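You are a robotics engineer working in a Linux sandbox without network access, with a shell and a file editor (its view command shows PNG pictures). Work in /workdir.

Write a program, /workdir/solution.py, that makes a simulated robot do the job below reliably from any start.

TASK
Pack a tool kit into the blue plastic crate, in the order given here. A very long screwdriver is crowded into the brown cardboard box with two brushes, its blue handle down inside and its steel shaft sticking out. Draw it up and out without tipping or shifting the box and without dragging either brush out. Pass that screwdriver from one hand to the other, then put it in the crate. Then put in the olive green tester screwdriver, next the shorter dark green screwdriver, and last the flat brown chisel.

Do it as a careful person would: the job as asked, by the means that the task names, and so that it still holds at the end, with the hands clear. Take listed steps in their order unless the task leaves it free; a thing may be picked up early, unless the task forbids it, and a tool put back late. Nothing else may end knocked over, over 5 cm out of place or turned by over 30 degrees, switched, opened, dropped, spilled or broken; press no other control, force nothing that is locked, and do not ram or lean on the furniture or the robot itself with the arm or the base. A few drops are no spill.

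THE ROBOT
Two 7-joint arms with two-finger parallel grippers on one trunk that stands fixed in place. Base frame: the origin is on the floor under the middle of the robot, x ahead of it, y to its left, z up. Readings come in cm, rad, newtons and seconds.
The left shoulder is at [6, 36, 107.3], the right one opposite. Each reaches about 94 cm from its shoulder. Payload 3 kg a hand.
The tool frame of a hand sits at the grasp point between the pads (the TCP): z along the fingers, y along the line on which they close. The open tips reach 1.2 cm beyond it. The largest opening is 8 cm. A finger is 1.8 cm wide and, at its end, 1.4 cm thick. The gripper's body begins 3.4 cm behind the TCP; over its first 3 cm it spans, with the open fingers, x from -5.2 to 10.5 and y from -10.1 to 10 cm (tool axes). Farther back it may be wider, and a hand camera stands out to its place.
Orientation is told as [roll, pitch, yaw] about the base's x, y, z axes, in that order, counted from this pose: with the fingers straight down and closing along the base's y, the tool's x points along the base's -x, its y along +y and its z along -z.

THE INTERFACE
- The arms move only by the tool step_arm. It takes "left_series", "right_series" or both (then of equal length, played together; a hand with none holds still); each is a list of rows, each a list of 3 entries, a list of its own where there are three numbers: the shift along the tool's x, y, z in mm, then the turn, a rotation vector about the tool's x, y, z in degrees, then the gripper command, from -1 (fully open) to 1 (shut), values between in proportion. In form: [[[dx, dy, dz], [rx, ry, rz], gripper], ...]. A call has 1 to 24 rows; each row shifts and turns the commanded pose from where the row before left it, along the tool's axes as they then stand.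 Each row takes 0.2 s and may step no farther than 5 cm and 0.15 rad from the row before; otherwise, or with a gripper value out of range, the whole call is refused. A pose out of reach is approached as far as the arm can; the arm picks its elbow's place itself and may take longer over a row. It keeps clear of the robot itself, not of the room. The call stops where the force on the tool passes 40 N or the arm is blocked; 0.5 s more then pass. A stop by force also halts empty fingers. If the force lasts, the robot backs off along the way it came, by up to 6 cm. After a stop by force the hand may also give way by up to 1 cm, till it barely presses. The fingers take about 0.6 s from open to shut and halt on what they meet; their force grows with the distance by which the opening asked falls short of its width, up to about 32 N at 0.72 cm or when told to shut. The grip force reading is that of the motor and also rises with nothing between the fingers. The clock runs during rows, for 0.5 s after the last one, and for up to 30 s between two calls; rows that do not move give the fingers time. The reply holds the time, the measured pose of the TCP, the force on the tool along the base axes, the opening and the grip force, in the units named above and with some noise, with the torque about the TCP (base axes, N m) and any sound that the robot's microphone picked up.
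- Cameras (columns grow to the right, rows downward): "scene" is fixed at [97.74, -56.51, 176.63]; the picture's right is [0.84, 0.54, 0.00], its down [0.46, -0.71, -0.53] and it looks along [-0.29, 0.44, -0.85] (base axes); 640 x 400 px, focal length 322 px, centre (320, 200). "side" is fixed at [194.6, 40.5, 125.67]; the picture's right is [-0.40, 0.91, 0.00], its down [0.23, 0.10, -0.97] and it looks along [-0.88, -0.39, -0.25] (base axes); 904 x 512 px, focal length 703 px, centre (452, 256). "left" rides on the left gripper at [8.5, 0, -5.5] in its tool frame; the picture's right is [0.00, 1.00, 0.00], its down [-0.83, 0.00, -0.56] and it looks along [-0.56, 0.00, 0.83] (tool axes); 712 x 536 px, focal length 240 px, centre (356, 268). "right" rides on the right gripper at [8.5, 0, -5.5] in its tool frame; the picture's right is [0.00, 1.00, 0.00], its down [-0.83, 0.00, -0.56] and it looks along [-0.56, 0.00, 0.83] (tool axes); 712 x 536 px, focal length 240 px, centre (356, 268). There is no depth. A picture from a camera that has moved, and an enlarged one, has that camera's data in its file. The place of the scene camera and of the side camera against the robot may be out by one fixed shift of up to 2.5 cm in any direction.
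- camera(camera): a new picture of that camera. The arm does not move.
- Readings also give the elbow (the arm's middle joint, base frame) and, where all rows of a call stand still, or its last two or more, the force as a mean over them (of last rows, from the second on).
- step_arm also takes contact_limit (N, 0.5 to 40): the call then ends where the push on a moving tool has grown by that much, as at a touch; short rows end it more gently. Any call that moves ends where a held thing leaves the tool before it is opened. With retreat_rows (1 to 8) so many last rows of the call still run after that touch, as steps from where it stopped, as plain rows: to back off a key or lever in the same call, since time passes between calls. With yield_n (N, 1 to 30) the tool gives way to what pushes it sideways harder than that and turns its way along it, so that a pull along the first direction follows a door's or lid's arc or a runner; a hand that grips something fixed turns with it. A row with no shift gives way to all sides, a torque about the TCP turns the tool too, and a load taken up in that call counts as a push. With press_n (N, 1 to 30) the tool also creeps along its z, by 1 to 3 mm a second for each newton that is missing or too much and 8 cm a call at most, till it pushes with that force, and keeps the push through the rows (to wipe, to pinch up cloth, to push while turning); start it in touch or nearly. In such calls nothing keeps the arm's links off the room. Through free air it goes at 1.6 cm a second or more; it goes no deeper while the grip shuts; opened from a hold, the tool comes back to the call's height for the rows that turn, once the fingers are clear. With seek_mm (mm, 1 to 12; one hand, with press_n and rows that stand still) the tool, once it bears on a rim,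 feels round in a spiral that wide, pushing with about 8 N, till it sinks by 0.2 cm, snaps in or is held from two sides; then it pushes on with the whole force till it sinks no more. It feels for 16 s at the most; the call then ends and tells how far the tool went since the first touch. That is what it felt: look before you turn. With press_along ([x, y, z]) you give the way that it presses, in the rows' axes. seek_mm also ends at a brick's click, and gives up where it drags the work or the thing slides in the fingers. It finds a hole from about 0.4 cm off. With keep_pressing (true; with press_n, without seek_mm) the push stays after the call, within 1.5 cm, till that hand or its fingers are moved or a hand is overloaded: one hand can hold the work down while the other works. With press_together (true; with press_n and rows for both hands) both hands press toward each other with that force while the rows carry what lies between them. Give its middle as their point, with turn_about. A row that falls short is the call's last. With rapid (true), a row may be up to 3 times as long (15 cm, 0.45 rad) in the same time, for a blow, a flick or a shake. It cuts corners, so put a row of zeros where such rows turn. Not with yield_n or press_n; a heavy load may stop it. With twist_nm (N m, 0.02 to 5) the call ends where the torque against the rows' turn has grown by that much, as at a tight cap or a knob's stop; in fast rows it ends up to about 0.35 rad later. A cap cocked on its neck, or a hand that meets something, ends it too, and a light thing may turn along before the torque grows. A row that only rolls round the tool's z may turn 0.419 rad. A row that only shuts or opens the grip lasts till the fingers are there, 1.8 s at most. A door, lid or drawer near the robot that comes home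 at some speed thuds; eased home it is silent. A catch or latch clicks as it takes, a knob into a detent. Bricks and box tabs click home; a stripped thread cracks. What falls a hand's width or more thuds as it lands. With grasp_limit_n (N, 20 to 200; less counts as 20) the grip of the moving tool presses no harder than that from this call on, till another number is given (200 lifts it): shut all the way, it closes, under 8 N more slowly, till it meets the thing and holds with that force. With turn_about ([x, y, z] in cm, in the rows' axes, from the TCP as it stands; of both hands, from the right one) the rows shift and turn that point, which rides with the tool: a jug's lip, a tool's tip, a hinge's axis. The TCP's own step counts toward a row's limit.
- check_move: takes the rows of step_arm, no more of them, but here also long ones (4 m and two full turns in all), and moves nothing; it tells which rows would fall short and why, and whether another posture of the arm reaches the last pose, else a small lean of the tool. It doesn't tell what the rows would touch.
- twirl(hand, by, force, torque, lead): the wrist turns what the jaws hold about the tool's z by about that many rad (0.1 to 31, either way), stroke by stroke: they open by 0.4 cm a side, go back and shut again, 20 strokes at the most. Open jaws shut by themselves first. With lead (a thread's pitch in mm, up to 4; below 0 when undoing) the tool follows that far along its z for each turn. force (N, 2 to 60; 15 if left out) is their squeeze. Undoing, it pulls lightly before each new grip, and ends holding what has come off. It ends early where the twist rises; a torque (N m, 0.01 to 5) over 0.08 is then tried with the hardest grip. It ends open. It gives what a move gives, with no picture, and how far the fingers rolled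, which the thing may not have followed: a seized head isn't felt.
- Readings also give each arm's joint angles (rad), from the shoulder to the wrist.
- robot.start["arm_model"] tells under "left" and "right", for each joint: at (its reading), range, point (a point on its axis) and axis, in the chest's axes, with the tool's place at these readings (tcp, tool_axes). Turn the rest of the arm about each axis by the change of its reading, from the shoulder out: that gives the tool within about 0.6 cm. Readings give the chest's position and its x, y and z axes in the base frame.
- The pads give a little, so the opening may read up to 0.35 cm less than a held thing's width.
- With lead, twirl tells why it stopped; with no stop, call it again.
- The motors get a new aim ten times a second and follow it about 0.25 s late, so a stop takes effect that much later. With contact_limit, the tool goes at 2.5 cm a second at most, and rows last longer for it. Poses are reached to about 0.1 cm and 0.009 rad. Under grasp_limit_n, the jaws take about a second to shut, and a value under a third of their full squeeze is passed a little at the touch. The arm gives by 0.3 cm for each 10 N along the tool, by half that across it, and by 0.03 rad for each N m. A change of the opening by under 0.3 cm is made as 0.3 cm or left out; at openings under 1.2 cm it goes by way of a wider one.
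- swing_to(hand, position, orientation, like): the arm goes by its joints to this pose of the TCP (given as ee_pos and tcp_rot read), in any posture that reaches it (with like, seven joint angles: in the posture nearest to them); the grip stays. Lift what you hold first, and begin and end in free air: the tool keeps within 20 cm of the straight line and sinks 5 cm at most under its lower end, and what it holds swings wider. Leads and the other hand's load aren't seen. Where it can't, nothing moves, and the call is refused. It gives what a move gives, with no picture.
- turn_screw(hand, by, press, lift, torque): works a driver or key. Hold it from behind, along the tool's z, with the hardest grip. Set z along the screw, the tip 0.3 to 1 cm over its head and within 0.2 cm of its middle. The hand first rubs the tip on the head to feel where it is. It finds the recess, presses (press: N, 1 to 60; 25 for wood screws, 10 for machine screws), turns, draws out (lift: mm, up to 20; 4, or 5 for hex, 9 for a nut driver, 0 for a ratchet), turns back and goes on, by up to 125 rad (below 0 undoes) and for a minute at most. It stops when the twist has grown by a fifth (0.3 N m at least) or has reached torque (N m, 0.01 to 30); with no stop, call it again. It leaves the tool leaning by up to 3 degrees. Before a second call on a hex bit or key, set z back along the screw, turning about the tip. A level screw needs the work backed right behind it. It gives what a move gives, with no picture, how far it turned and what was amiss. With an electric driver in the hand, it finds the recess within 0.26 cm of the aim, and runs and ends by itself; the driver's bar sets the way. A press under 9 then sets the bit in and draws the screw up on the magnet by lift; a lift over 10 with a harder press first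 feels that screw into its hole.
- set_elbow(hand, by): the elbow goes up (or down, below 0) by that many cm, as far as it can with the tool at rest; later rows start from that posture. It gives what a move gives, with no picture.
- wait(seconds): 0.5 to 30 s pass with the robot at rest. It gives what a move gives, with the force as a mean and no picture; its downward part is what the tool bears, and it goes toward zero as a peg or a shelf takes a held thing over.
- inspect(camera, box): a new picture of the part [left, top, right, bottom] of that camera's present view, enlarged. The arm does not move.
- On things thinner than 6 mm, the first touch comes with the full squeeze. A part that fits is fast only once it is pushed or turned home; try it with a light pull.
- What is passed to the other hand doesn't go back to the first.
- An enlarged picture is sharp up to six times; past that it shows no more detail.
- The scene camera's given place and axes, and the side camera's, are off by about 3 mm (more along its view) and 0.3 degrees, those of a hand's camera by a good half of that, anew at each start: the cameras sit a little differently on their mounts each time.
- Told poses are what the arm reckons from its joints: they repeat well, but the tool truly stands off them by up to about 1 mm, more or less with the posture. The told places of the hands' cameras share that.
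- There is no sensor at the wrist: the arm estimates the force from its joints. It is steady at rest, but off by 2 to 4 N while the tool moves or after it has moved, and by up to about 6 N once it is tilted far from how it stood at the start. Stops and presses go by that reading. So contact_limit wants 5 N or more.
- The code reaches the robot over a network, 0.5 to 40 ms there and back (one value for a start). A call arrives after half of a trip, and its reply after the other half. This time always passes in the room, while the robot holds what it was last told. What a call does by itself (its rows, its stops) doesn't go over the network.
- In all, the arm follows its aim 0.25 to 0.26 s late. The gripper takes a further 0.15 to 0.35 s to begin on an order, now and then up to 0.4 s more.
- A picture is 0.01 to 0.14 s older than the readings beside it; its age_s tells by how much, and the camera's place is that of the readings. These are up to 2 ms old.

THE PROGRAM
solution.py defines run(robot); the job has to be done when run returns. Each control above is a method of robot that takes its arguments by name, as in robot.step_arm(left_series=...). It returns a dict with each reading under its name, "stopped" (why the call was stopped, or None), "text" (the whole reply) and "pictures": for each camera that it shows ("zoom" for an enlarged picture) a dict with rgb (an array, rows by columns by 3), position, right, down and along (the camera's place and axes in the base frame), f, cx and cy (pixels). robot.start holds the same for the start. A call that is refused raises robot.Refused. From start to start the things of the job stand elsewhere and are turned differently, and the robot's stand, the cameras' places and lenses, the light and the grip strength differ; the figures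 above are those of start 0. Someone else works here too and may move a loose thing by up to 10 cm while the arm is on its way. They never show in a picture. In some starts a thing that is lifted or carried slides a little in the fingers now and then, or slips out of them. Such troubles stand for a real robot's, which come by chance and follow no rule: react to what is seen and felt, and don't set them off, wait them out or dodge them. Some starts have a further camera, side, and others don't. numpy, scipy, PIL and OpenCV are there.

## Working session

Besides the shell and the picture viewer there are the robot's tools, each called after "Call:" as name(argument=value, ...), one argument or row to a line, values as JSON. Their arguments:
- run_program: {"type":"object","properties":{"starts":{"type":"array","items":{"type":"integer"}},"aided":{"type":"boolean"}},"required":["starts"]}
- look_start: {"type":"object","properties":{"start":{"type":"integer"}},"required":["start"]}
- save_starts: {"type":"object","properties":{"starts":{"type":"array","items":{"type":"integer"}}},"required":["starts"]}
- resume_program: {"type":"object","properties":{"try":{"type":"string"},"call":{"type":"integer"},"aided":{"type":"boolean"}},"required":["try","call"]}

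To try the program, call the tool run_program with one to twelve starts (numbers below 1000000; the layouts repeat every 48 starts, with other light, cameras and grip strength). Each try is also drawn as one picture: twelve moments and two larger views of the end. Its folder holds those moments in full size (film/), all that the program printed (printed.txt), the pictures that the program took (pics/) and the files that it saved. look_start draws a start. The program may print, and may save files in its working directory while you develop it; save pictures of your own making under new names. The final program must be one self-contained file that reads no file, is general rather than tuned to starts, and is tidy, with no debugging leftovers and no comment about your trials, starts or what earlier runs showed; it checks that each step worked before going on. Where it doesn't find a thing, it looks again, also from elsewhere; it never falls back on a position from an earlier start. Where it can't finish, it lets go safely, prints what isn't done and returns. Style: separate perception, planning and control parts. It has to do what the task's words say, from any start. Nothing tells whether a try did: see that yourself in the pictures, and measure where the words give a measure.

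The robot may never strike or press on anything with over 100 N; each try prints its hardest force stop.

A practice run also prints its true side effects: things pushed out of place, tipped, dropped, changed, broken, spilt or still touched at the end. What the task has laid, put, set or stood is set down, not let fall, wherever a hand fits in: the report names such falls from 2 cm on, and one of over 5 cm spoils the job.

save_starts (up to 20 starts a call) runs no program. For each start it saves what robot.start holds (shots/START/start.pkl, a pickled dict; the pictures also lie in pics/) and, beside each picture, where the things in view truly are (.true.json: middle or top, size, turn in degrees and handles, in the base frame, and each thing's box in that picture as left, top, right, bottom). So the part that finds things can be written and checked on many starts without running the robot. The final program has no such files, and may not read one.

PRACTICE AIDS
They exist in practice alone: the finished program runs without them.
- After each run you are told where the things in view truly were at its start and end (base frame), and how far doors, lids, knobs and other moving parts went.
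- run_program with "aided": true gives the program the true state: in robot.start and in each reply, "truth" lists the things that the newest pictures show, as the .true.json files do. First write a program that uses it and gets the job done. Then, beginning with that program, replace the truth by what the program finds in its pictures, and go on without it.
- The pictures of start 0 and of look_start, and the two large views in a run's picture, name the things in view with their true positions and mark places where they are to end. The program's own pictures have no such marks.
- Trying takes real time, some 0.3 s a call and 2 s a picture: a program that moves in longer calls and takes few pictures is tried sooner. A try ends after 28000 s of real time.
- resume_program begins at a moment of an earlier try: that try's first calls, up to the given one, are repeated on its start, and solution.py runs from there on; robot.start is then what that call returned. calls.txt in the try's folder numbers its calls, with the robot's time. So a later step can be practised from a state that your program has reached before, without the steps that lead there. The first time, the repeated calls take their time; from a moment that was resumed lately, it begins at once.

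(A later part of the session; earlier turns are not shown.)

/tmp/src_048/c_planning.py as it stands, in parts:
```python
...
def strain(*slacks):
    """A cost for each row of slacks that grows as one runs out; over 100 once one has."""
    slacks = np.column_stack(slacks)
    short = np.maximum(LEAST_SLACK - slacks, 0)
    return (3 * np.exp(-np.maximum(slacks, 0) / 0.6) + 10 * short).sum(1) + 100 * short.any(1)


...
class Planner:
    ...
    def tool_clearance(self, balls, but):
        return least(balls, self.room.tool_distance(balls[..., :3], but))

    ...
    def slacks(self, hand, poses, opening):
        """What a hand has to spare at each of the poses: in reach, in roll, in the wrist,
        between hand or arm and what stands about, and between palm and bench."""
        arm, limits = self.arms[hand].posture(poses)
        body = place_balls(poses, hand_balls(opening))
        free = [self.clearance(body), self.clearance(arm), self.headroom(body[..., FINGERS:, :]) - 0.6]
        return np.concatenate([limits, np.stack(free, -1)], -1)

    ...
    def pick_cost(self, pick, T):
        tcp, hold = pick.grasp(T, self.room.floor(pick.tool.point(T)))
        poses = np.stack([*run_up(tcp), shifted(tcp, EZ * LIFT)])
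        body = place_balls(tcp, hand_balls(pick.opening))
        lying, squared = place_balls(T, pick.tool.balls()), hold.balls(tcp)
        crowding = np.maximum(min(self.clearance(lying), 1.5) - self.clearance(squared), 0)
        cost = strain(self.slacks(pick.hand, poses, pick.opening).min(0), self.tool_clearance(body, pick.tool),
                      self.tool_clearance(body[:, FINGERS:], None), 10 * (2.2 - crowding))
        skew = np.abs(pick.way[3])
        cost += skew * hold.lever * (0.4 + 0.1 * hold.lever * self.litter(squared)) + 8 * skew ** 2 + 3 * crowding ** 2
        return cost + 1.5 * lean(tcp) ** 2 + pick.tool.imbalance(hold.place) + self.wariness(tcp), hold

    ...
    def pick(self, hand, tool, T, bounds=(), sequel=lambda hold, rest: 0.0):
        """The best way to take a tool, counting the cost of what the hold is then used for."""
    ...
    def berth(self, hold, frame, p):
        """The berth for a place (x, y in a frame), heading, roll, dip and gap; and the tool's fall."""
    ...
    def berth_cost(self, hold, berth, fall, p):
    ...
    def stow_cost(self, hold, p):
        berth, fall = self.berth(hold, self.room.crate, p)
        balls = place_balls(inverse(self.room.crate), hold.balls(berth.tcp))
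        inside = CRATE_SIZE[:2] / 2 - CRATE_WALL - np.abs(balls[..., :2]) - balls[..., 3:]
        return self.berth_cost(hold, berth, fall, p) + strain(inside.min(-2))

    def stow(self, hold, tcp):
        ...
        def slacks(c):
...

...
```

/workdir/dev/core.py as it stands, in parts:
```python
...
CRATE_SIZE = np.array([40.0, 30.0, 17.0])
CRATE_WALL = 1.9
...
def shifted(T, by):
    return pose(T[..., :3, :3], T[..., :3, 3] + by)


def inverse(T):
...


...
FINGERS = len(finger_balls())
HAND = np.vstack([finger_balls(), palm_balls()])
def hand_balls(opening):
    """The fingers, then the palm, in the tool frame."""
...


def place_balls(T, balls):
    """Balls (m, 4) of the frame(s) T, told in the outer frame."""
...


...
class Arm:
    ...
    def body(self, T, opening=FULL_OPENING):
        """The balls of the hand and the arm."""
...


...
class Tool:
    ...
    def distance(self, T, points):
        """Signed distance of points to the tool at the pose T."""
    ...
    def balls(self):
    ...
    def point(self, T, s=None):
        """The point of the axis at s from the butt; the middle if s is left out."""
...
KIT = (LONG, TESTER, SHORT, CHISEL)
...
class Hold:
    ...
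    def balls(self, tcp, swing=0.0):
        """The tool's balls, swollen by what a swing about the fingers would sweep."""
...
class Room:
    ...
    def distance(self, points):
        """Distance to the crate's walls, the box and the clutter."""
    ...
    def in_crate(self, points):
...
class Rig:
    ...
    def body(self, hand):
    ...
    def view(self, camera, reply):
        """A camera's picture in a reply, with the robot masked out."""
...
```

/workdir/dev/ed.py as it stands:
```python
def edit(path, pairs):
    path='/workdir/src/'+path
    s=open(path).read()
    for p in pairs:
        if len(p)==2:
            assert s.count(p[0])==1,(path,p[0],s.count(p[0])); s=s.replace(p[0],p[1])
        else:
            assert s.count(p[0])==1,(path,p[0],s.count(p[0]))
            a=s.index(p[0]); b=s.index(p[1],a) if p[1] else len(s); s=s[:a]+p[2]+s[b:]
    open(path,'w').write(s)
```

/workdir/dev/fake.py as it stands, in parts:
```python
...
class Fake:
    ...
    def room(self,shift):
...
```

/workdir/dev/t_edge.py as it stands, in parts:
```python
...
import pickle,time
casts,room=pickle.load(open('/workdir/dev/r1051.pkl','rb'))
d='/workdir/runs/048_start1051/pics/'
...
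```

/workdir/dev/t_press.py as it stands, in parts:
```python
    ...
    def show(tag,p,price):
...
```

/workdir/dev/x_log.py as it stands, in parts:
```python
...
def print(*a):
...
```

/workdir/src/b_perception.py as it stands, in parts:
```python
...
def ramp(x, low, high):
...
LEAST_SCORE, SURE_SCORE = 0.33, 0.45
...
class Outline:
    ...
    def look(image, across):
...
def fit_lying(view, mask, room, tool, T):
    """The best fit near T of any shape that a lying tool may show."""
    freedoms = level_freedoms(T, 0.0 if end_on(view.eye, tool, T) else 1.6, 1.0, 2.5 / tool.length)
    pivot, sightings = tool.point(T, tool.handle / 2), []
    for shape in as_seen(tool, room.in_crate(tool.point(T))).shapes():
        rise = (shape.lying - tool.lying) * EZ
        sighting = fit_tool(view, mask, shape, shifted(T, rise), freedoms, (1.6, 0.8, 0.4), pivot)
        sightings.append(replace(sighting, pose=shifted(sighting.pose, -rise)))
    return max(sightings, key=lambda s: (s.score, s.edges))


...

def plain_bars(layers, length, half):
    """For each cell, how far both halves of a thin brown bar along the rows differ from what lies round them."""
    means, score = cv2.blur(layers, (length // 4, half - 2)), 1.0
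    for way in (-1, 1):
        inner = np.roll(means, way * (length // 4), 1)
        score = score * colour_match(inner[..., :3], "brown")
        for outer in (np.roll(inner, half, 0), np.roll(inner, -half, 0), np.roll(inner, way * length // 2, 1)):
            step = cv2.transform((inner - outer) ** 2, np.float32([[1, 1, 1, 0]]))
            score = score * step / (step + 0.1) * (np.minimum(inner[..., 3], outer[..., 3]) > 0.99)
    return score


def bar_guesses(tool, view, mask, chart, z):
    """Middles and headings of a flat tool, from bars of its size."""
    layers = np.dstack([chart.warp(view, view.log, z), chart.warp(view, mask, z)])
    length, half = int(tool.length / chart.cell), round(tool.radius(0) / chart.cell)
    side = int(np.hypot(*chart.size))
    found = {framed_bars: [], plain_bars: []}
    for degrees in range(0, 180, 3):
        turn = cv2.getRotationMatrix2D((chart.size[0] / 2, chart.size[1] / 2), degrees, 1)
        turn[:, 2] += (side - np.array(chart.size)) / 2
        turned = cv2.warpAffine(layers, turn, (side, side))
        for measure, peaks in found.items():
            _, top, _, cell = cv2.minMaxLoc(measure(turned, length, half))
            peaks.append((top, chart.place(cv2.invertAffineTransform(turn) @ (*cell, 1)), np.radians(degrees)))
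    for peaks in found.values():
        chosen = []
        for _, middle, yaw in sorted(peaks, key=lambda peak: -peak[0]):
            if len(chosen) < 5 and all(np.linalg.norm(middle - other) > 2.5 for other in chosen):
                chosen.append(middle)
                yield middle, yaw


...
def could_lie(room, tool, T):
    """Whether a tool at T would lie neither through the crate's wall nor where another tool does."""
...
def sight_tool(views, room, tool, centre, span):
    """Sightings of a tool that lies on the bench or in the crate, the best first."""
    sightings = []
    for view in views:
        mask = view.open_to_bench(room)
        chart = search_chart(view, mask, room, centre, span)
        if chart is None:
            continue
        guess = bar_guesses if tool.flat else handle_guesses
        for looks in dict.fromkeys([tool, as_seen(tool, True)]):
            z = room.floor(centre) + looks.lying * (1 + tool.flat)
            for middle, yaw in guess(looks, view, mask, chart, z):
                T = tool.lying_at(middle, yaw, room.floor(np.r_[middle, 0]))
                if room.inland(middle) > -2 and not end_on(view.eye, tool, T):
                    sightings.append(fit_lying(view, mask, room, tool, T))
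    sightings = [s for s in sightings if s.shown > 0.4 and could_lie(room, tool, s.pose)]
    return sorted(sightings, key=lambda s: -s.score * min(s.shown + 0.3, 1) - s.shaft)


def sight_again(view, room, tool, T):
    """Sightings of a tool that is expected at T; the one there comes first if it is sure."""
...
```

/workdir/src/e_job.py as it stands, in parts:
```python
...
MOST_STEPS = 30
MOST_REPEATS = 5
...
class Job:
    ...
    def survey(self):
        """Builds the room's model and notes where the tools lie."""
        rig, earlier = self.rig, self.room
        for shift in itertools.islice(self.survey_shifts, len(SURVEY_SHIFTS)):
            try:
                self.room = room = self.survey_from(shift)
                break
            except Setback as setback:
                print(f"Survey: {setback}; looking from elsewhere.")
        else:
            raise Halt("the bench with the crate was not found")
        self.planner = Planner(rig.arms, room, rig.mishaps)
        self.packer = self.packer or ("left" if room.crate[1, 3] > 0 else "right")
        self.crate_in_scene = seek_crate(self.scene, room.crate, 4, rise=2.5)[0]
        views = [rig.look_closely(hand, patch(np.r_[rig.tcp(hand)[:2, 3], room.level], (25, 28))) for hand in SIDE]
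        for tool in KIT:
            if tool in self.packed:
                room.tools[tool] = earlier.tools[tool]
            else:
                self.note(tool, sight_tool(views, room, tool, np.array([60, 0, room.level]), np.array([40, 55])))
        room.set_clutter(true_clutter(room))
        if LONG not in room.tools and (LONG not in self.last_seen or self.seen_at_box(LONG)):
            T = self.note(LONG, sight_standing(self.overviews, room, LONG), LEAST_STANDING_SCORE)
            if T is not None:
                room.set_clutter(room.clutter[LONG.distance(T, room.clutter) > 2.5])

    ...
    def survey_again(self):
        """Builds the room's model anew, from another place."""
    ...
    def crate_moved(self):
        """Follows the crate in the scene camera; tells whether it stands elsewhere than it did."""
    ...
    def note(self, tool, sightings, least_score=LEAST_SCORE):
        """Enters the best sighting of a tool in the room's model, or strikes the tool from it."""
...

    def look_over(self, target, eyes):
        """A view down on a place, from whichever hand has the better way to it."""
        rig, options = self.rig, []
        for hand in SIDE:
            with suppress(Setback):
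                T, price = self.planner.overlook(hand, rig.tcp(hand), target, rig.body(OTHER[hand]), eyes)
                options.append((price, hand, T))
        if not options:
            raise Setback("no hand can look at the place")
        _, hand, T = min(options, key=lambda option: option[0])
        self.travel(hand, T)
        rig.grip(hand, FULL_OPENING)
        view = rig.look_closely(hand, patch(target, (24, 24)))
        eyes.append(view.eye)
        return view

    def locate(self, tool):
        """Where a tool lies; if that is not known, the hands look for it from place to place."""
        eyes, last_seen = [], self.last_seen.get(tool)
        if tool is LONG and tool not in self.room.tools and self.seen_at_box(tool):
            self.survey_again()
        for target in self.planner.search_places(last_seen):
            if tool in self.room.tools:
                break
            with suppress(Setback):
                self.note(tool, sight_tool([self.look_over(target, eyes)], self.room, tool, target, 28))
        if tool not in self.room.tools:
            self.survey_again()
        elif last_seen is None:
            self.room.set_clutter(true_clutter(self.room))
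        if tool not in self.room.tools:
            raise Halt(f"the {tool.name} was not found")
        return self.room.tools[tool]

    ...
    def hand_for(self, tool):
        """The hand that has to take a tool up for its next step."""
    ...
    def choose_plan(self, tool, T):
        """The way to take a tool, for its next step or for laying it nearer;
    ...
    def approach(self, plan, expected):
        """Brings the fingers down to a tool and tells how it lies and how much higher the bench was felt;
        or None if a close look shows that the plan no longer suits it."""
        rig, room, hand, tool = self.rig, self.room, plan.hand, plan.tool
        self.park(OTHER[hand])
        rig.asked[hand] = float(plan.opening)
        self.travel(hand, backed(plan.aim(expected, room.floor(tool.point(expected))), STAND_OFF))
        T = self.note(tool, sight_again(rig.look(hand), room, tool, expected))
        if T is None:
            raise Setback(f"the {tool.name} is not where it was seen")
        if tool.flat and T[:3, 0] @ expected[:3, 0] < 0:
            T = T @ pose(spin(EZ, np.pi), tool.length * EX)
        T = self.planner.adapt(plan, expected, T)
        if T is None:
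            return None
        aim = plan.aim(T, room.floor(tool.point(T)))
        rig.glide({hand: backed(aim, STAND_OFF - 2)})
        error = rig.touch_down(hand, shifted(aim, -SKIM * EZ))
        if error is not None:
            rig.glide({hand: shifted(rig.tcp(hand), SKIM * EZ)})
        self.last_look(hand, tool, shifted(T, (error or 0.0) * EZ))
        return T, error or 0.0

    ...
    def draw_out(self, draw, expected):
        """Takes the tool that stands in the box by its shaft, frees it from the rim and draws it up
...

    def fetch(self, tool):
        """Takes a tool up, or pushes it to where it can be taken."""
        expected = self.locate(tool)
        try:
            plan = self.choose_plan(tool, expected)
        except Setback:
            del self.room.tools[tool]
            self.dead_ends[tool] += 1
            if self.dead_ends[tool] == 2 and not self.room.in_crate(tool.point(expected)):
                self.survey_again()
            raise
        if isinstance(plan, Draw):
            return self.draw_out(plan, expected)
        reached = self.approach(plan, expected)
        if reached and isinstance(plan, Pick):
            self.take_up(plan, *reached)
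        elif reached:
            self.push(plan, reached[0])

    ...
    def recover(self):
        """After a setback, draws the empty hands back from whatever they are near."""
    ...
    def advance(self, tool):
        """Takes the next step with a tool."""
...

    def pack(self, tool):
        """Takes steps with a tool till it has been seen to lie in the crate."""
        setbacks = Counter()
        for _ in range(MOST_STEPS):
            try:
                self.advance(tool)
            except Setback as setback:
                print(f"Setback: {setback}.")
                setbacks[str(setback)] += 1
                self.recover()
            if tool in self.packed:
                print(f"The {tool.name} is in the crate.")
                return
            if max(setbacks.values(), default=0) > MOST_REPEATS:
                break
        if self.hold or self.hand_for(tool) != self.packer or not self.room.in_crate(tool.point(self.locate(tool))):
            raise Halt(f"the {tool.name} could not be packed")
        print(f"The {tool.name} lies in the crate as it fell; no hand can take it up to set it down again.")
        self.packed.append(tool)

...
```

```bash
cd /workdir; cat > /tmp/e.py <<'E'
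import sys; sys.path.insert(0,'/workdir/dev')
from ed import edit
edit('b_perception.py', [
('def plain_bars(', 'def bar_guesses(', '''def plain_bars(layers, length, half):
    """For each cell, how far both halves of a thin bar along the rows differ from what lies beside and beyond them."""
    means, contrasts = cv2.blur(layers, (length // 4, half)), []
    for way in (-1, 1):
        inner = np.roll(means, way * (length // 4), 1)
        for outer in (np.roll(inner, 2 * half, 0), np.roll(inner, -2 * half, 0), np.roll(inner, way * length // 2, 1)):
            step = cv2.transform((inner - outer) ** 2, np.float32([[1, 1, 1, 0]]))
            contrasts.append(step * (np.minimum(inner[..., 3], outer[..., 3]) > 0.99))
    return np.min(contrasts, 0)


'''),
('''    """The best fit near T of any shape that a lying tool may show."""''','''def '''[:0] or None, None) if False else
('''        sightings.append(replace(sighting, pose=shifted(sighting.pose, -rise)))
''','''        credit = ramp(sighting.shown, 0.5, 0.9) if rise.any() else 1.0
        sightings.append(replace(sighting, pose=shifted(sighting.pose, -rise), score=credit * sighting.score))
'''),
('''    """The best fit near T of any shape that a lying tool may show."""''','''    """The best fit near T of any shape that a lying tool may show; a thin one counts only if it is in full view."""'''),
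])
E
python3 /tmp/e.py; python3 dev/build.py x_log.py; (dev/py dev/t_sight.py 0 > /tmp/s0_new.txt 2>&1 &) ; dev/py dev/t_edge.py 1 | cut -c1-150
```

```text
2463 lines
188_zoom vis there 0.41 e0.44 [ 56.24 -28.73] [('0.21 v1.00', [55.5, -28.3]), ('0.16 v0.93', [74.8, -14.5]), ('0.13 v1.00', [54.9, -27.9])] 4.1s
193_zoom vis there 0.40 e0.45 [ 56.2  -28.75] [('0.27 v1.00', [55.4, -28.8]), ('0.16 v1.00', [53.4, -43.9]), ('0.13 v1.00', [70.6, -11.6])] 4.8s
196_zoom vis there 0.44 e0.49 [ 55.38 -29.03] [('0.22 v1.00', [55.8, -28.8]), ('0.09 v1.00', [59.8, -11.3]), ('0.08 v1.00', [72.6, -15.8])] 5.3s
199_zoom vis there 0.41 e0.45 [ 56.27 -29.17] [('0.42 v1.00', [56.3, -30.0]), ('0.30 v1.00', [55.4, -29.7]), ('0.15 v1.00', [54.9, -29.6])] 4.6s
202_left vis there 0.48 e0.53 [ 56.12 -28.69] [('0.48 v1.00', [56.1, -28.7]), ('0.29 v1.00', [55.5, -29.0]), ('0.02 v1.00', [49.0, -25.3])] 3.2s
206_zoom vis there 0.36 e0.42 [ 56.02 -28.7 ] [('0.26 v1.00', [55.4, -28.9]), ('0.17 v1.00', [69.8, -13.0]), ('0.15 v1.00', [55.4, -27.5])] 3.7s
209_zoom vis there 0.43 e0.47 [ 56.12 -28.69] [('0.43 v1.00', [56.1, -28.7]), ('0.12 v1.00', [59.7, -11.5]), ('0.10 v0.93', [74.9, -14.3])] 6.2s
213_zoom vis there 0.44 e0.46 [ 56.26 -28.69] [('0.44 v1.00', [56.3, -28.7]), ('0.28 v1.00', [56.3, -31.0]), ('0.22 v1.00', [56.0, -27.6])] 6.4s
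216_zoom vis there 0.42 e0.42 [ 56.34 -29.23] [('0.18 v1.00', [54.1, -46.3]), ('0.18 v1.00', [54.9, -30.4]), ('0.12 v1.00', [55.0, -29.2])] 5.6s
220_zoom vis there 0.41 e0.67 [ 56.65 -29.44] [('0.60 v0.95', [57.7, -30.3]), ('0.58 v1.00', [57.7, -30.3]), ('0.19 v0.91', [56.7, -27.1])] 4.9s
223_left vis there 0.46 e0.47 [ 56.26 -28.61] [('0.24 v1.00', [56.1, -31.6]), ('0.22 v1.00', [55.2, -27.9]), ('0.21 v1.00', [55.2, -27.6])] 3.9s
227_zoom vis there 0.42 e0.45 [ 56.19 -28.74] [('0.32 v1.00', [55.4, -28.8]), ('0.16 v1.00', [55.1, -28.1]), ('0.15 v1.00', [70.1, -13.3])] 5.1s
231_zoom vis there 0.42 e0.46 [ 56.14 -28.7 ] [('0.42 v1.00', [56.1, -28.7]), ('0.28 v1.00', [55.3, -28.8]), ('0.21 v1.00', [59.8, -4.9])] 4.8s
235_zoom vis there 0.42 e0.45 [ 56.27 -28.72] [('0.42 v1.00', [56.3, -28.7]), ('0.41 v1.00', [56.3, -28.7]), ('0.28 v1.00', [56.3, -31.3])] 5.0s
238_zoom vis there 0.41 e0.43 [ 56.32 -29.24] [('0.32 v1.00', [55.6, -29.9]), ('0.23 v1.00', [55.3, -29.8]), ('0.18 v1.00', [54.9, -30.4])] 5.8s
242_left vis there 0.48 e0.50 [ 56.22 -28.63] [('0.47 v1.00', [56.2, -28.6]), ('0.21 v1.00', [55.2, -31.5]), ('0.21 v1.00', [55.2, -26.9])] 3.9s
245_zoom vis there 0.46 e0.48 [ 56.22 -28.71] [('0.46 v1.00', [56.2, -28.7]), ('0.23 v1.00', [54.9, -23.6]), ('0.14 v1.00', [55.4, -31.5])] 4.6s
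249_zoom vis there 0.44 e0.47 [ 56.15 -28.69] [('0.44 v1.00', [56.2, -28.7]), ('0.11 v1.00', [75.2, -14.4]), ('0.11 v1.00', [73.0, -17.9])] 6.3s
252_zoom vis there 0.37 e0.42 [ 56.15 -28.6 ] [('0.29 v1.00', [55.3, -28.5]), ('0.18 v1.00', [54.7, -31.2]), ('0.14 v1.00', [70.4, -12.4])] 6.0s
256_zoom vis there 0.42 e0.44 [ 56.32 -29.2 ] [('0.34 v1.00', [55.6, -29.7]), ('0.34 v1.00', [55.6, -29.7]), ('0.26 v1.00', [55.4, -29.0])] 5.0s
260_left vis there 0.48 e0.52 [ 56.2 -28.6] [('0.36 v1.00', [56.2, -28.5]), ('0.24 v1.00', [55.0, -23.3]), ('0.22 v1.00', [54.8, -34.1])] 3.6s
263_zoom vis there 0.43 e0.47 [ 56.22 -28.74] [('0.19 v1.00', [55.5, -28.4]), ('0.19 v1.00', [55.5, -28.3]), ('0.18 v1.00', [55.5, -30.0])] 5.5s
268_zoom vis there 0.43 e0.48 [ 56.19 -28.75] [('0.44 v1.00', [56.2, -28.8]), ('0.27 v1.00', [55.4, -28.7]), ('0.15 v1.00', [69.7, -13.0])] 4.5s
271_zoom vis there 0.38 e0.43 [ 56.14 -28.61] [('0.31 v1.00', [55.4, -28.8]), ('0.19 v1.00', [55.1, -27.5]), ('0.18 v1.00', [59.9, -3.2])] 5.0s
274_zoom vis there 0.41 e0.43 [ 56.32 -29.25] [('0.31 v1.00', [55.6, -29.9]), ('0.15 v1.00', [55.4, -31.0]), ('0.15 v1.00', [55.0, -29.8])] 4.9s
278_left vis there 0.47 e0.52 [ 56.12 -28.62] [('0.47 v1.00', [56.1, -28.6]), ('0.22 v1.00', [54.9, -23.4]), ('0.16 v1.00', [55.5, -29.5])] 4.8s
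283_zoom vis there 0.42 e0.47 [ 56.17 -28.68] [('0.42 v1.00', [56.2, -28.7]), ('0.16 v1.00', [70.1, -13.1]), ('0.10 v1.00', [56.5, -30.0])] 6.3s
286_zoom vis there 0.43 e0.47 [ 56.15 -28.76] [('0.43 v1.00', [56.1, -28.7]), ('0.13 v1.00', [69.8, -12.4]), ('0.12 v0.88', [75.2, -14.8])] 6.2s
290_zoom vis there 0.42 e0.44 [ 56.26 -28.67] [('0.27 v1.00', [56.3, -30.0]), ('0.21 v1.00', [55.5, -29.6]), ('0.16 v1.00', [55.1, -27.5])] 4.9s
293_zoom vis there 0.40 e0.41 [ 56.32 -29.21] [('0.40 v1.00', [56.3, -30.2]), ('0.35 v1.00', [55.6, -29.8]), ('0.06 v1.00', [69.4, -35.1])] 4.3s
296_left vis there 0.50 e0.54 [ 56.13 -28.65] [('0.50 v1.00', [56.1, -28.6]), ('0.19 v1.00', [54.8, -28.4]), ('0.17 v1.00', [54.7, -34.0])] 4.1s
301_zoom vis there 0.43 e0.46 [ 56.15 -28.7 ] [('0.30 v1.00', [55.4, -28.8]), ('0.11 v1.00', [70.3, -16.2]), ('0.04 v1.00', [56.8, -32.7])] 4.7s
304_zoom vis there 0.44 e0.48 [ 56.08 -28.72] [('0.44 v1.00', [56.1, -28.7]), ('0.26 v1.00', [55.4, -28.8]), ('0.16 v1.00', [59.5, -3.2])] 5.3s
308_zoom vis there 0.44 e0.46 [ 56.28 -28.72] [('0.28 v1.00', [56.3, -30.1]), ('0.18 v1.00', [55.2, -30.6]), ('0.18 v1.00', [55.2, -27.7])] 4.8s
311_zoom vis there 0.41 e0.42 [ 56.36 -29.27] [('0.14 v1.00', [55.8, -33.4]), ('0.11 v1.00', [55.1, -29.2]), ('0.00 v1.00', [43.1, -38.8])] 5.7s
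314_zoom     there 0.00 e0.66 [ 56.33 -28.61] [('0.28 v0.96', [56.7, -20.1]), ('0.13 v0.93', [59.8, -38.1]), ('0.11 v1.00', [61.2, -3.4])] 4.7s
318_zoom vis there 0.31 e0.47 [ 56.21 -28.76] [('0.28 v1.00', [55.3, -26.9]), ('0.28 v0.96', [55.2, -27.8]), ('0.21 v1.00', [54.8, -22.3])] 4.7s
321_zoom     there 0.00 e0.00 [ 56.17 -28.67] [('0.08 v1.00', [61.2, -42.4]), ('0.06 v0.88', [72.3, -29.0]), ('0.06 v1.00', [82.2, -36.2])] 3.6s
325_zoom     there 0.00 e0.00 [ 56.2 -28.7] [('0.18 v1.00', [67.6, -7.9]), ('0.16 v1.00', [67.0, -9.1]), ('0.13 v1.00', [62.0, -7.4])] 1.3s
328_zoom     there 0.00 e0.00 [ 56.2 -28.7] [('0.40 v0.41', [60.2, -4.8]), ('0.23 v0.41', [56.5, -6.0]), ('0.10 v0.88', [56.9, 0.9])] 0.5s
331_zoom     there 0.00 e0.00 [ 56.2 -28.7] [] 0.1s
335_zoom     there 0.00 e0.00 [ 56.2 -28.7] [('0.49 v0.41', [69.8, -8.8]), ('0.33 v0.43', [63.8, -9.3])] 0.4s
338_zoom     there 0.00 e0.00 [ 56.2 -28.7] [] 0.1s
341_zoom     there 0.00 e0.00 [ 56.2 -28.7] [] 0.1s
344_zoom vis there 0.44 e0.56 [ 56.2  -29.02] [('0.44 v1.00', [56.2, -29.0]), ('0.42 v1.00', [56.2, -29.0]), ('0.42 v1.00', [56.2, -29.0])] 3.6s
```

```bash
cd /workdir; cat > /tmp/e.py <<'E'
import sys; sys.path.insert(0,'/workdir/dev')
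from ed import edit
edit('b_perception.py', [
('''    sightings = [s for s in sightings if s.shown > 0.4 and could_lie(room, tool, s.pose)]''',
'''    sightings = [s for s in sightings if s.shown > 0.4 + 0.15 * tool.flat and could_lie(room, tool, s.pose)]'''),
])
edit('c_planning.py', [
('''        lying, squared = place_balls(T, pick.tool.balls()), hold.balls(tcp)
''','''        closing = place_balls(tcp, hand_balls((hold.width + pick.opening) / 2 * np.array([[0.5], [1]]))[..., :FINGERS, :])
        lying, squared = place_balls(T, pick.tool.balls()), hold.balls(tcp)
'''),
('''                      self.tool_clearance(body[:, FINGERS:], None), 10 * (2.2 - crowding))
''','''                      self.tool_clearance(body[:, FINGERS:], None), 10 * (2.2 - crowding),
                      2 * self.tool_clearance(closing, pick.tool).min(0) + 0.5)
'''),
])
E
python3 /tmp/e.py; grep -n "closing" src/c_planning.py; cat dev/fake.py | head -120
```

```text
102:    """The pose of a tool in a hand that holds it at s, pitched about the line of closing."""
250:        closing = place_balls(tcp, hand_balls((hold.width + pick.opening) / 2 * np.array([[0.5], [1]]))[..., :FINGERS, :])
255:                      2 * self.tool_clearance(closing, pick.tool).min(0) + 0.5)
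"""Kinematic stand-in for the robot; perception is stubbed with the truth. usage: fake.py [-v] [-t] layouts"""
import sys,time,pickle,copy,traceback
sys.path.insert(0,'/workdir/dev')
import core
from t_plan import *
ARGS=sys.argv[1:]; V='-v' in ARGS; TROUBLE='-t' in ARGS
class Fake:
    class Refused(Exception): pass
    def __init__(s,i,seed):
        s.P,s.room=setup(i%48); s.start=pickle.load(open(f'/workdir/shots/{i%48}/start.pkl','rb')); s.rng=np.random.default_rng(seed)
        s.T={h:hand_pose(s.start[h+'_ee_pos']) for h in SIDE}; s.w={h:8. for h in SIDE}; s.T0=dict(s.T)
        s.held={}; s.falls={}; s.log=[]; s.worst={'hand':99,'arm':99,'load':99,'other':99,'reach':99}; s.n=0; s.t=0; s.moved=set(); s.last=0
    def note(s,*a):
        s.log.append(' '.join(map(str,a)))
        if V: print('   ',*a)
    def reply(s,stopped=None):
        r={'stopped':stopped,'pictures':{},'t':s.t}
        for h in SIDE:
            r[h+'_ee_pos']=s.T[h][:3,3].copy(); r[h+'_tcp_rot']=Rotation.from_matrix(s.T[h][:3,:3]@FINGERS_DOWN).as_euler('xyz'); r[h+'_gripper_width']=s.w[h]
            r[h+'_elbow']=s.P.arms[h].posture(s.T[h])[0][-4,:3]
        return r
    def pic(s,c):
        p=dict(s.start['pictures'][c])
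        if c in SIDE:
            M=s.T[c]@inverse(s.T0[c]); p['position']=carry(M,np.array([p['position']],float))[0]
            for k in ('right','down','along'): p[k]=M[:3,:3]@p[k]
        return p
    def camera(s,camera): return dict(s.reply(),pictures={camera:s.pic(camera)})
    def inspect(s,camera,box): return dict(s.reply(),pictures={'zoom':s.pic(camera)})
    def set_elbow(s,hand,by): return s.reply()
    def wait(s,seconds): return s.reply()
    def swing_to(s,hand,position,orientation,like=None):
        s.T[hand]=pose(Rotation.from_euler('xyz',orientation).as_matrix()@FINGERS_DOWN,position); return s.reply()
    def drop(s,h,why):
        hold=s.held.pop(h); tool=hold.tool
        if any(o.tool is tool for o in s.held.values()): return
        T=s.T[h]@hold.grip; mid=tool.point(T); fl=s.room.floor(mid)
        fall=tool.point(T,tool.balance)[2]-(fl+tool.lying-tool.slope*tool.balance); yaw=heading(T)
        for k in range(200):
            j=(fall>4)*(1+k/10); L=tool.lying_at(mid+s.rng.normal(0,j*1.2,3),yaw+s.rng.normal(0,0.3*j),0); L=tool.lying_at(tool.point(L),heading(L),s.room.floor(tool.point(L)))
            if not j or s.P.clearance(place_balls(L,tool.balls()))>0: break
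        s.room.tools[tool]=L; s.falls[tool]=fall
        s.note(why,tool.name,h,'fall %.1f'%fall,'crate' if s.room.in_crate(tool.point(L)) else 'bench')
    def close(s,h,want=0.):
        cands=[(t,T) for t,T in s.room.tools.items()]+[(o.tool,s.T[o.hand]@o.grip) for o in s.held.values() if o.hand!=h]
        for tool,T in cands:
            G=inverse(s.T[h])@T; a=-dot(G[:3,3],G[:3,0])[0]; p=tool.point(G,a)
            if 0<a<tool.length and abs(p[1])<s.w[h]/2 and np.hypot(p[0],p[2])<1.6 and want<tool.grip_near(a)[1]:
                d=unit(G[:3,0]*(1,0,1)); ax=np.cross(G[:3,0],d); R=spin(unit(ax),np.arcsin(np.linalg.norm(ax)))
                G=pose(R,p*(1,0,1))@shifted(G,-p)
                s.held[h]=Hold(h,tool,G); s.room.tools.pop(tool,None); s.w[h]=float(tool.grip_near(a)[1]); s.note('grasp',tool.name,h,'%.1f'%a); return
        s.w[h]=want
        if want==0: s.note('empty grasp')
    def shove(s,balls,way):
        for tool,L in list(s.room.tools.items()):
            for _ in range(60):
                d=tool.distance(L,balls[:,:3])-balls[:,3]; k=d.argmin()
                if d[k]>-0.02: break
                a=np.clip((balls[k,:3]-L[:3,3])@L[:3,0],0,tool.length); p=tool.point(L,a); n=unit((p-balls[k,:3])*(1,1,0)); c=tool.point(L,0.7*tool.balance)
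                rho2=(tool.handle*0.45)**2; r=np.cross(EZ,p-c)[:2]; M=np.eye(2)+np.outer(r,r)/rho2; w=unit(way*(1,1,0))[:2]
                f=np.linalg.solve(M,w); t=np.array([-n[1],n[0]]); fn,ft=f@n[:2],f@t
                if fn<=0 or abs(ft)>0.9*fn: f=n[:2]+0.9*np.sign(ft)*t*(fn>0)
                f=f*min(-d[k],0.05)/max((M@f)@n[:2],0.1*np.linalg.norm(M@f))
                L=pose(spin(EZ,f@r/rho2),c+np.r_[f,0])@shifted(L,-c)
                for _ in range(5):
                    b=place_balls(L,tool.balls()); dd=s.room.distance(b[:,:3])-b[:,3]+0.3; k=dd.argmin()
                    if dd[k]>0: break
                    n=unit(np.array([s.room.distance(b[k:k+1,:3]+e*0.1)[0]-s.room.distance(b[k:k+1,:3]-e*0.1)[0] for e in (EX,EY,0*EZ)])); c=tool.point(L,tool.balance)
                    m=np.cross(b[k,:3]-c,n)[2]; g=-dd[k]/(1+m*m/rho2); L=pose(spin(EZ,g*m/rho2),c+g*n)@shifted(L,-c)
                s.room.tools[tool]=L
                if not s.log or not s.log[-1].startswith('shove'): s.note('shove',tool.name)
    def step_arm(s,left_series=None,right_series=None,contact_limit=None):
        s.n+=1; series={h:r for h,r in (('left',left_series),('right',right_series)) if r}; s.t+=0.5
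        for k in range(len(next(iter(series.values())))):
            s.t+=0.2
            for h,rows in series.items():
                assert len(rows)<=24; sh,tu,g=rows[k]; assert np.linalg.norm(sh)<=50 and np.linalg.norm(tu)<=8.59 and -1<=g<=1,(sh,tu,g)
                T=s.T[h]@pose(spin(np.radians(tu)),np.array(sh)/10); want=(1-g)*4
                arm,lim=s.P.arms[h].posture(T); s.worst['reach']=min(s.worst['reach'],lim[0])
                low=T[2,3]-fingertip_depth(T[:3,:3],s.w[h])-s.room.floor(T[:3,3])
                if h in s.held: low=min(low,s.P.headroom(s.held[h].balls(T))+0.3)
                if low<-0.05 and T[2,3]<s.T[h][2,3]:
                    if not contact_limit: s.note('RAM')
                    return s.reply('contact')
                if lim[0]<-1 : s.note('out of reach'); continue
                s.T[h]=T
                if h in s.held and want>s.w[h]: s.drop(h,'release')
                if h not in s.held:
                    if want<s.w[h]-1e-6 and want<2.5: s.close(h,want)
                    else: s.w[h]=want
                body=place_balls(T,hand_balls(s.w[h]))
                if h not in s.held and s.w[h]>7.9: s.shove(body[:FINGERS],T[:3,:3]@np.array(sh))
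                for key,v in (('hand',s.P.clearance(body)),('arm',s.P.clearance(arm)),('load',s.P.clearance(s.held[h].balls(T)) if h in s.held else 99),('other',separation(np.vstack([body,arm]),s.P.arms[OTHER[h]].body(s.T[OTHER[h]],s.w[OTHER[h]])))):
                    s.worst[key]=min(s.worst[key],v)
                    if V and v<0.1: print('      tight',key,'%.1f'%v,h,coordinates(T).round(1),[f.name for f in traceback.extract_stack()[-7:-2]])
                if TROUBLE:
                    if h in s.held and len(s.held)==1 and np.linalg.norm(sh)>1 and s.rng.random()<0.003:
                        s.drop(h,'SLIP'); s.w[h]=0.; return s.reply('the held thing left the tool')
                    for tool,L in list(s.room.tools.items()):
                        if tool not in s.moved and h not in s.held and np.linalg.norm(tool.point(L,tool.balance)-T[:3,3])<7:
                            s.moved.add(tool)
                            if s.rng.random()<0.15 and not s.room.in_crate(tool.point(L)):
                                for _ in range(50):
                                    a=s.rng.uniform(0,6.28); M=shifted(L,s.rng.uniform(4,10)*np.array([np.cos(a),np.sin(a),0])); b=place_balls(M,tool.balls())
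                                    if s.P.clearance(b)>0.5 and s.room.inland(b).min()>1 and s.P.tool_clearance(b,tool)>0.5: s.room.tools[tool]=M; s.note('MOVED',tool.name); break
        return s.reply()
def main(i):
    F=Fake(i,i)
    def room(self,shift):
        self.rig.glide({h:SURVEY[h] for h in SIDE}); r=copy.deepcopy(F.room); r.tools={}; return r
    def sight(views,room,tool,centre,span):
        T=F.room.tools.get(tool)
        return [Sighting(T.copy(),0.7,0.7,1.)] if T is not None and (np.abs(tool.point(T)-centre)[:2]<span).all() else []
    core.Job.survey_from=room; core.sight_tool=sight
    core.sight_again=lambda v,room,tool,T: sight([v],room,tool,tool.point(T),17)
    def lying(view,mask,room,tool,T):
        L=F.room.tools.get(tool)
        there=L is not None and np.linalg.norm(tool.point(L)-tool.point(T))<1.5
        return Sighting(L.copy() if there else T,0.7*there,0.7*there,1.)
    core.fit_lying=lying
```

```bash
cd /workdir; cat > /tmp/e.py <<'E'
import sys; sys.path.insert(0,'/workdir/dev')
from ed import edit
edit('c_planning.py', [
('        body = place_balls(tcp, hand_balls(pick.opening))\n', '        lying, squared =', '''        closing = place_balls(tcp, hand_balls(np.linspace(pick.opening, hold.width, 3))[..., :FINGERS, :])
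'''),
('''        cost = strain(self.slacks(pick.hand, poses, pick.opening).min(0), self.tool_clearance(body, pick.tool),''', '        skew = np.abs(pick.way[3])',
'''        cost = strain(self.slacks(pick.hand, poses, pick.opening).min(0), self.tool_clearance(closing, pick.tool).min(0),
                      self.tool_clearance(place_balls(tcp, HAND[FINGERS:]), None), 10 * (2.2 - crowding))
'''),
])
E
python3 /tmp/e.py; sed -n 243,260p src/c_planning.py; sed -n 120,160p dev/fake.py; cat dev/ed.py; cat /tmp/s0_new.txt
```

```text
    def pick_bounds(self, tool):
        return [(tool.grips[0][0], tool.grips[-1][1]), (-1, 1), (-0.75, 0.75), (-0.9, 0.9)]

    def pick_cost(self, pick, T):
        tcp, hold = pick.grasp(T, self.room.floor(pick.tool.point(T)))
        poses = np.stack([*run_up(tcp), shifted(tcp, EZ * LIFT)])
        closing = place_balls(tcp, hand_balls(np.linspace(pick.opening, hold.width, 3))[..., :FINGERS, :])
        lying, squared = place_balls(T, pick.tool.balls()), hold.balls(tcp)
        crowding = np.maximum(min(self.clearance(lying), 1.5) - self.clearance(squared), 0)
        cost = strain(self.slacks(pick.hand, poses, pick.opening).min(0), self.tool_clearance(closing, pick.tool).min(0),
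                      self.tool_clearance(place_balls(tcp, HAND[FINGERS:]), None), 10 * (2.2 - crowding))
        skew = np.abs(pick.way[3])
        cost += skew * hold.lever * (0.4 + 0.1 * hold.lever * self.litter(squared)) + 8 * skew ** 2 + 3 * crowding ** 2
        return cost + 1.5 * lean(tcp) ** 2 + pick.tool.imbalance(hold.place) + self.wariness(tcp), hold

    def adapt(self, plan, expected, seen):
        """The pose of the tool for a pick or a nudge to aim at: the seen one, or one a little toward
        the expected one if that keeps the hand clear. None if the plan no longer suits."""
    core.fit_lying=lying
    core.sight_held=lambda v,hold,tcp: Sighting(tcp@F.held[hold.hand].grip if hold.hand in F.held else tcp,0.7,0.7,1.)
    core.seek_crate=lambda v,T,*a,**k:(T.copy(),0.8); core.follow_crate=lambda *a:None
    out=[]; core.print=lambda *a:(out.append(' '.join(map(str,a))),V and print(*a))
    t0=time.time()
    try: core.run(F)
    except Exception: out.append('CRASH '+traceback.format_exc()[-600:])
    ok=[t in F.room.tools and F.room.in_crate(t.point(F.room.tools[t])) for t in KIT]
    print('%3d'%i,'ok  ' if all(ok) and max(F.falls.values())<5 else 'FAIL','falls',' '.join('%.1f'%F.falls.get(t,99) for t in KIT),' '.join('%s %.1f'%kv for kv in F.worst.items()),'shoves',sum(l.startswith('shove') for l in F.log),'grasps',sum(l.startswith('grasp') for l in F.log),'t%.0f cpu%.0f'%(F.t,time.time()-t0),
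          *['\n      '+l for l in dict.fromkeys(out) if 'is in the crate' not in l and not (TROUBLE and ('left the tool' in l or 'lost what' in l or 'closed to 0' in l))],*['\n      '+l for l in dict.fromkeys(F.log) if l[:3] in('RAM','out') or (l[:4]=='SLIP' and 'crate' in l)],flush=True)
if __name__=='__main__':
    for a in ARGS:
        if a[0]!='-':
            for i in (range(*map(int,a.split(':'))) if ':' in a else [int(a)]): main(i)
def edit(path, pairs):
    path='/workdir/src/'+path
    s=open(path).read()
    for p in pairs:
        if len(p)==2:
            assert s.count(p[0])==1,(path,p[0],s.count(p[0])); s=s.replace(p[0],p[1])
        else:
            assert s.count(p[0])==1,(path,p[0],s.count(p[0]))
            a=s.index(p[0]); b=s.index(p[1],a) if p[1] else len(s); s=s[:a]+p[2]+s[b:]
    open(path,'w').write(s)
```

```bash
cd /workdir; cat /tmp/m.py; for s in 1056 1059; do cat runs/048_start$s/printed.txt | cut -c1-160; ls runs/048_start$s/pics/*.png | sed 's/.*\///; s/.png//' | tr '\n' ' '; echo; done
```

```text
import sys,json,cv2,numpy as np
run=sys.argv[1]; names=sys.argv[2:]
ims=[]
for n in names:
    im=cv2.imread(f'/workdir/runs/{run}/pics/{n}.png'); j=json.load(open(f'/workdir/runs/{run}/pics/{n}.json'))
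    if 'scene' in n: im=im[110:400,290:640]
    im=cv2.resize(im,(420,330),interpolation=cv2.INTER_AREA); cv2.putText(im,n,(5,18),0,0.6,(0,255,255),2); ims.append(im)
while len(ims)%3: ims.append(ims[0]*0)
cv2.imwrite('/workdir/dev/m1.png',np.vstack([np.hstack(ims[k:k+3]) for k in range(0,len(ims),3)]))
Setback: a move was stopped: stopped in row 13 (left hand): the held thing left the tool; the commanded pose is now the measured one.
The long screwdriver is in the crate.
Setback: the tester screwdriver no longer lies by the fingers.
The tester screwdriver is in the crate.
The short screwdriver is in the crate.
Setback: a move was stopped: stopped in row 7 (right hand): the held thing left the tool; the commanded pose is now the measured one.
The chisel is in the crate.
000_left 000_right 000_scene 000_side 003_left 004_right 008_left 009_right 012_left 013_right 017_left 018_right 021_left 022_right 023_zoom 025_zoom 029_right 036_right 051_right 057_right 068_zoom 076_scene 084_zoom 089_left 095_left 102_zoom 105_left 110_left 116_zoom 120_left 125_left 129_scene 132_scene 133_zoom 140_left 141_scene 146_left 152_left 156_left 161_left 166_left 170_scene 173_scene 179_left 180_scene 185_left 191_left 195_scene 200_scene 204_left 205_scene 209_right 215_right 225_zoom 230_left 235_left 239_scene 243_scene 249_left 250_scene 
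The long screwdriver is in the crate.
Setback: a move was stopped: stopped in row 11 (left hand): the held thing left the tool; the commanded pose is now the measured one.
Setback: a move was stopped: stopped in row 5 (left hand): the held thing left the tool; the commanded pose is now the measured one.
The tester screwdriver is in the crate.
The short screwdriver is in the crate.
Setback: a move was stopped: stopped in row 8 (left hand): the held thing left the tool; the commanded pose is now the measured one.
The chisel is in the crate.
000_left 000_right 000_scene 000_side 003_left 004_right 008_left 009_right 012_left 013_right 016_left 017_right 021_left 022_right 023_zoom 025_zoom 029_right 036_right 045_zoom 054_scene 061_scene 062_zoom 070_left 071_scene 078_left 083_left 088_scene 093_zoom 096_left 101_left 106_scene 115_zoom 121_right 127_right 142_left 147_left 151_scene 159_scene 163_left 164_scene 169_right 174_right 187_left 193_left 197_scene 200_scene 204_left 205_scene 209_right 214_right 228_left 233_left 238_scene 243_zoom 246_left 252_left 256_scene 263_scene 267_left 268_scene 
```

```bash
cd /workdir; python3 /tmp/m.py 048_start1056 140_left 179_left 204_left 249_left; cp dev/m1.png /tmp/a.png; python3 /tmp/m.py 048_start1059 070_left 163_left 204_left 267_left; python3 -c "
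import cv2,numpy as np
a,b=cv2.imread('/tmp/a.png'),cv2.imread('/workdir/dev/m1.png')
f=lambda m: np.hstack([m[:330],m[330:,:420]])
cv2.imwrite('/workdir/dev/m1.png',np.vstack([f(a),f(b)]))"
```

```text
(no output)
```

View /workdir/dev/m1.png

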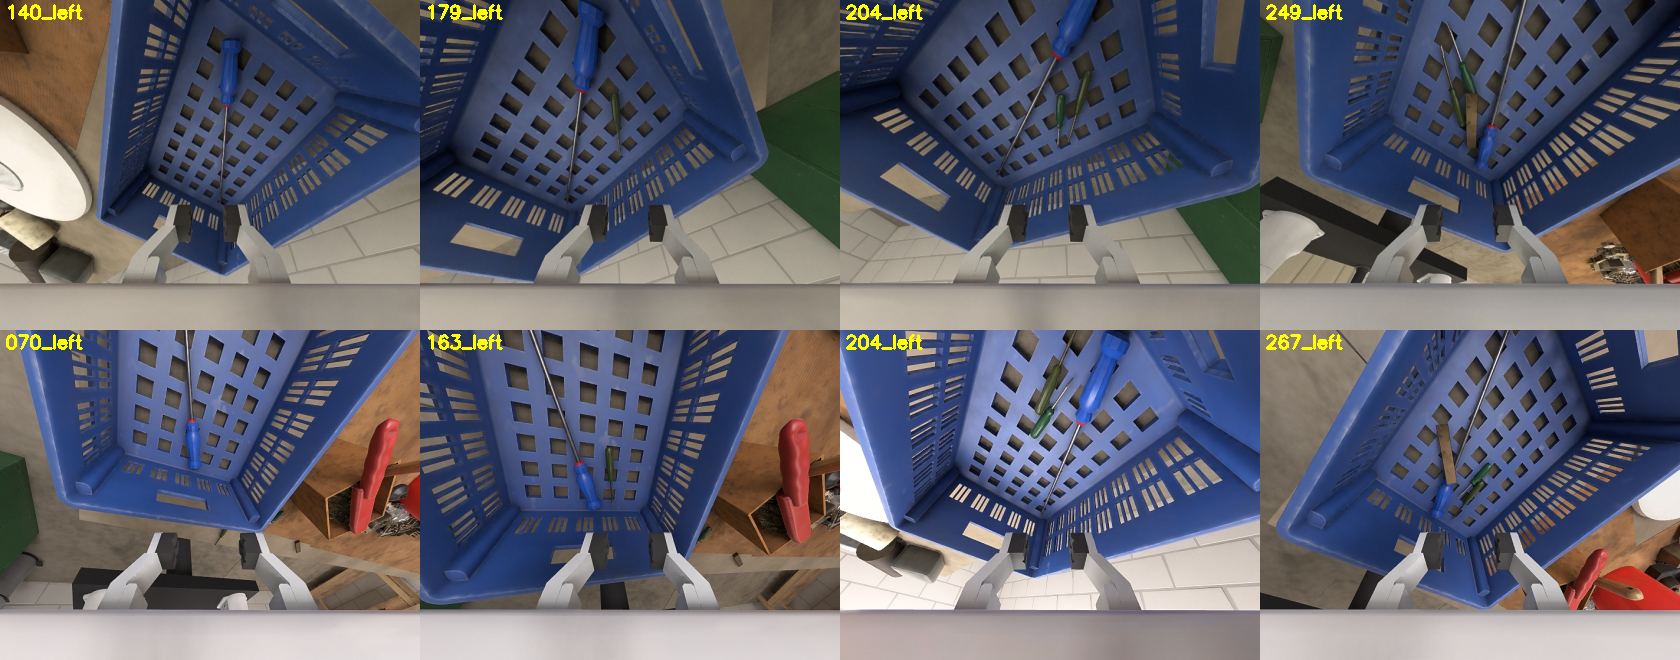

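```bash
cd /workdir; cat > /tmp/e.py <<'E'
import sys; sys.path.insert(0,'/workdir/dev')
from ed import edit
edit('c_planning.py', [
('''        cost = strain(self.slacks(pick.hand, poses, pick.opening).min(0), self.tool_clearance(closing, pick.tool).min(0),
                      self.tool_clearance(place_balls(tcp, HAND[FINGERS:]), None), 10 * (2.2 - crowding))
''','''        cost = strain(self.slacks(pick.hand, poses, pick.opening).min(0), 10 * (2.2 - crowding),
                      self.tool_clearance(closing, pick.tool).min(0),
                      self.tool_clearance(place_balls(tcp, HAND[FINGERS:]), None))
'''),
('''        balls = place_balls(inverse(self.room.crate), hold.balls(berth.tcp))
        inside = CRATE_SIZE[:2] / 2 - CRATE_WALL - np.abs(balls[..., :2]) - balls[..., 3:]
        return self.berth_cost(hold, berth, fall, p) + strain(inside.min(-2))
''','''        balls = hold.balls(berth.tcp)
        crowding = 1.5 * np.exp(-np.maximum(self.tool_clearance(balls, hold.tool), 0) / 2)
        balls = place_balls(inverse(self.room.crate), balls)
        inside = CRATE_SIZE[:2] / 2 - CRATE_WALL - np.abs(balls[..., :2]) - balls[..., 3:]
        return self.berth_cost(hold, berth, fall, p) + strain(inside.min(-2)) + crowding
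'''),
])
edit('e_job.py', [
('''    def look_over(self, target, eyes):''','''    def review_packed(self, view):
        """Enters where the packed tools lie now, as far as a view shows them."""
        for tool in self.packed:
            sightings = sight_again(view, self.room, tool, self.room.tools[tool])
            if sightings and sightings[0].score > SURE_SCORE and self.room.in_crate(tool.point(sightings[0].pose)):
                self.note(tool, sightings)

    def look_over(self, target, eyes):'''),
('''                self.note(tool, sight_tool([self.look_over(target, eyes)], self.room, tool, target, 28))
''','''                view = self.look_over(target, eyes)
                self.review_packed(view)
                self.note(tool, sight_tool([view], self.room, tool, target, 28))
'''),
('''    def fetch(self, tool):''', '        if isinstance(plan, Draw):', '''    def make_room(self, tool, T):
        """Has a packed tool that hems a fallen one in laid anew, and those after it; tells whether there is one."""
        spine = tool.point(T, np.linspace(0, tool.length, 20))
        gaps = [other.distance(self.room.tools[other], spine).min() for other in self.packed]
        if min(gaps, default=np.inf) > 4:
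            return False
        print(f"The {self.packed[np.argmin(gaps)].name} has to make room for the {tool.name}.")
        del self.packed[np.argmin(gaps):]
        return True

    def fetch(self, tool):
        """Takes a tool up, or pushes it to where it can be taken."""
        expected = self.locate(tool)
        try:
            plan = self.choose_plan(tool, expected)
        except Setback:
            self.dead_ends[tool] += 1
            stuck, inside = self.dead_ends[tool] == 2, self.room.in_crate(tool.point(expected))
            if stuck and inside and self.make_room(tool, expected):
                return
            del self.room.tools[tool]
            if stuck and not inside:
                self.survey_again()
            raise
'''),
('''            return self.draw_out(plan, expected)
''','''            return self.draw_out(plan, expected)
'''),
('''        self.note(tool, sight_again(rig.look(hand), room, tool, expected))
        if self.crate_moved():
            room.tools.pop(tool, None)
        if room.in_crate(tool.point(self.locate(tool))):
            self.packed.append(tool)
''','''        view = rig.look(hand)
        self.note(tool, sight_again(view, room, tool, expected))
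        if self.crate_moved():
            room.tools.pop(tool, None)
        else:
            self.review_packed(view)
        if room.in_crate(tool.point(self.locate(tool))):
            print(f"The {tool.name} is in the crate.")
            self.packed.append(tool)
'''),
('''    def pack(self, tool):''','''        if self.hold or self.hand_for(tool) != self.packer''','''    def pack(self, tool):
        """Takes steps with a tool till it has been seen to lie in the crate, or an earlier one has to make room."""
        setbacks, before = Counter(), len(self.packed)
        for _ in range(MOST_STEPS):
            try:
                self.advance(tool)
            except Setback as setback:
                print(f"Setback: {setback}.")
                setbacks[str(setback)] += 1
                self.recover()
            if len(self.packed) != before:
                return
            if max(setbacks.values(), default=0) > MOST_REPEATS:
                break
'''),
('''        for tool in KIT:
            job.pack(tool)
''','''        while len(job.packed) < len(KIT):
            job.pack(KIT[len(job.packed)])
'''),
])
E
python3 /tmp/e.py; python3 dev/build.py x_log.py; cat /tmp/s0_new.txt; time dev/py dev/fake.py 5 41
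```

```text
2491 lines
  5 ok   falls 1.3 1.1 1.5 1.5 hand 0.7 arm 0.9 load 1.2 other 2.5 reach 1.5 shoves 0 grasps 7 t287 cpu65
 41 ok   falls 0.5 0.2 0.2 0.2 hand 2.1 arm 1.7 load 1.8 other 3.1 reach 2.3 shoves 0 grasps 5 t222 cpu32
real	1m38.267s
user	1m34.592s
sys	0m0.764s
```

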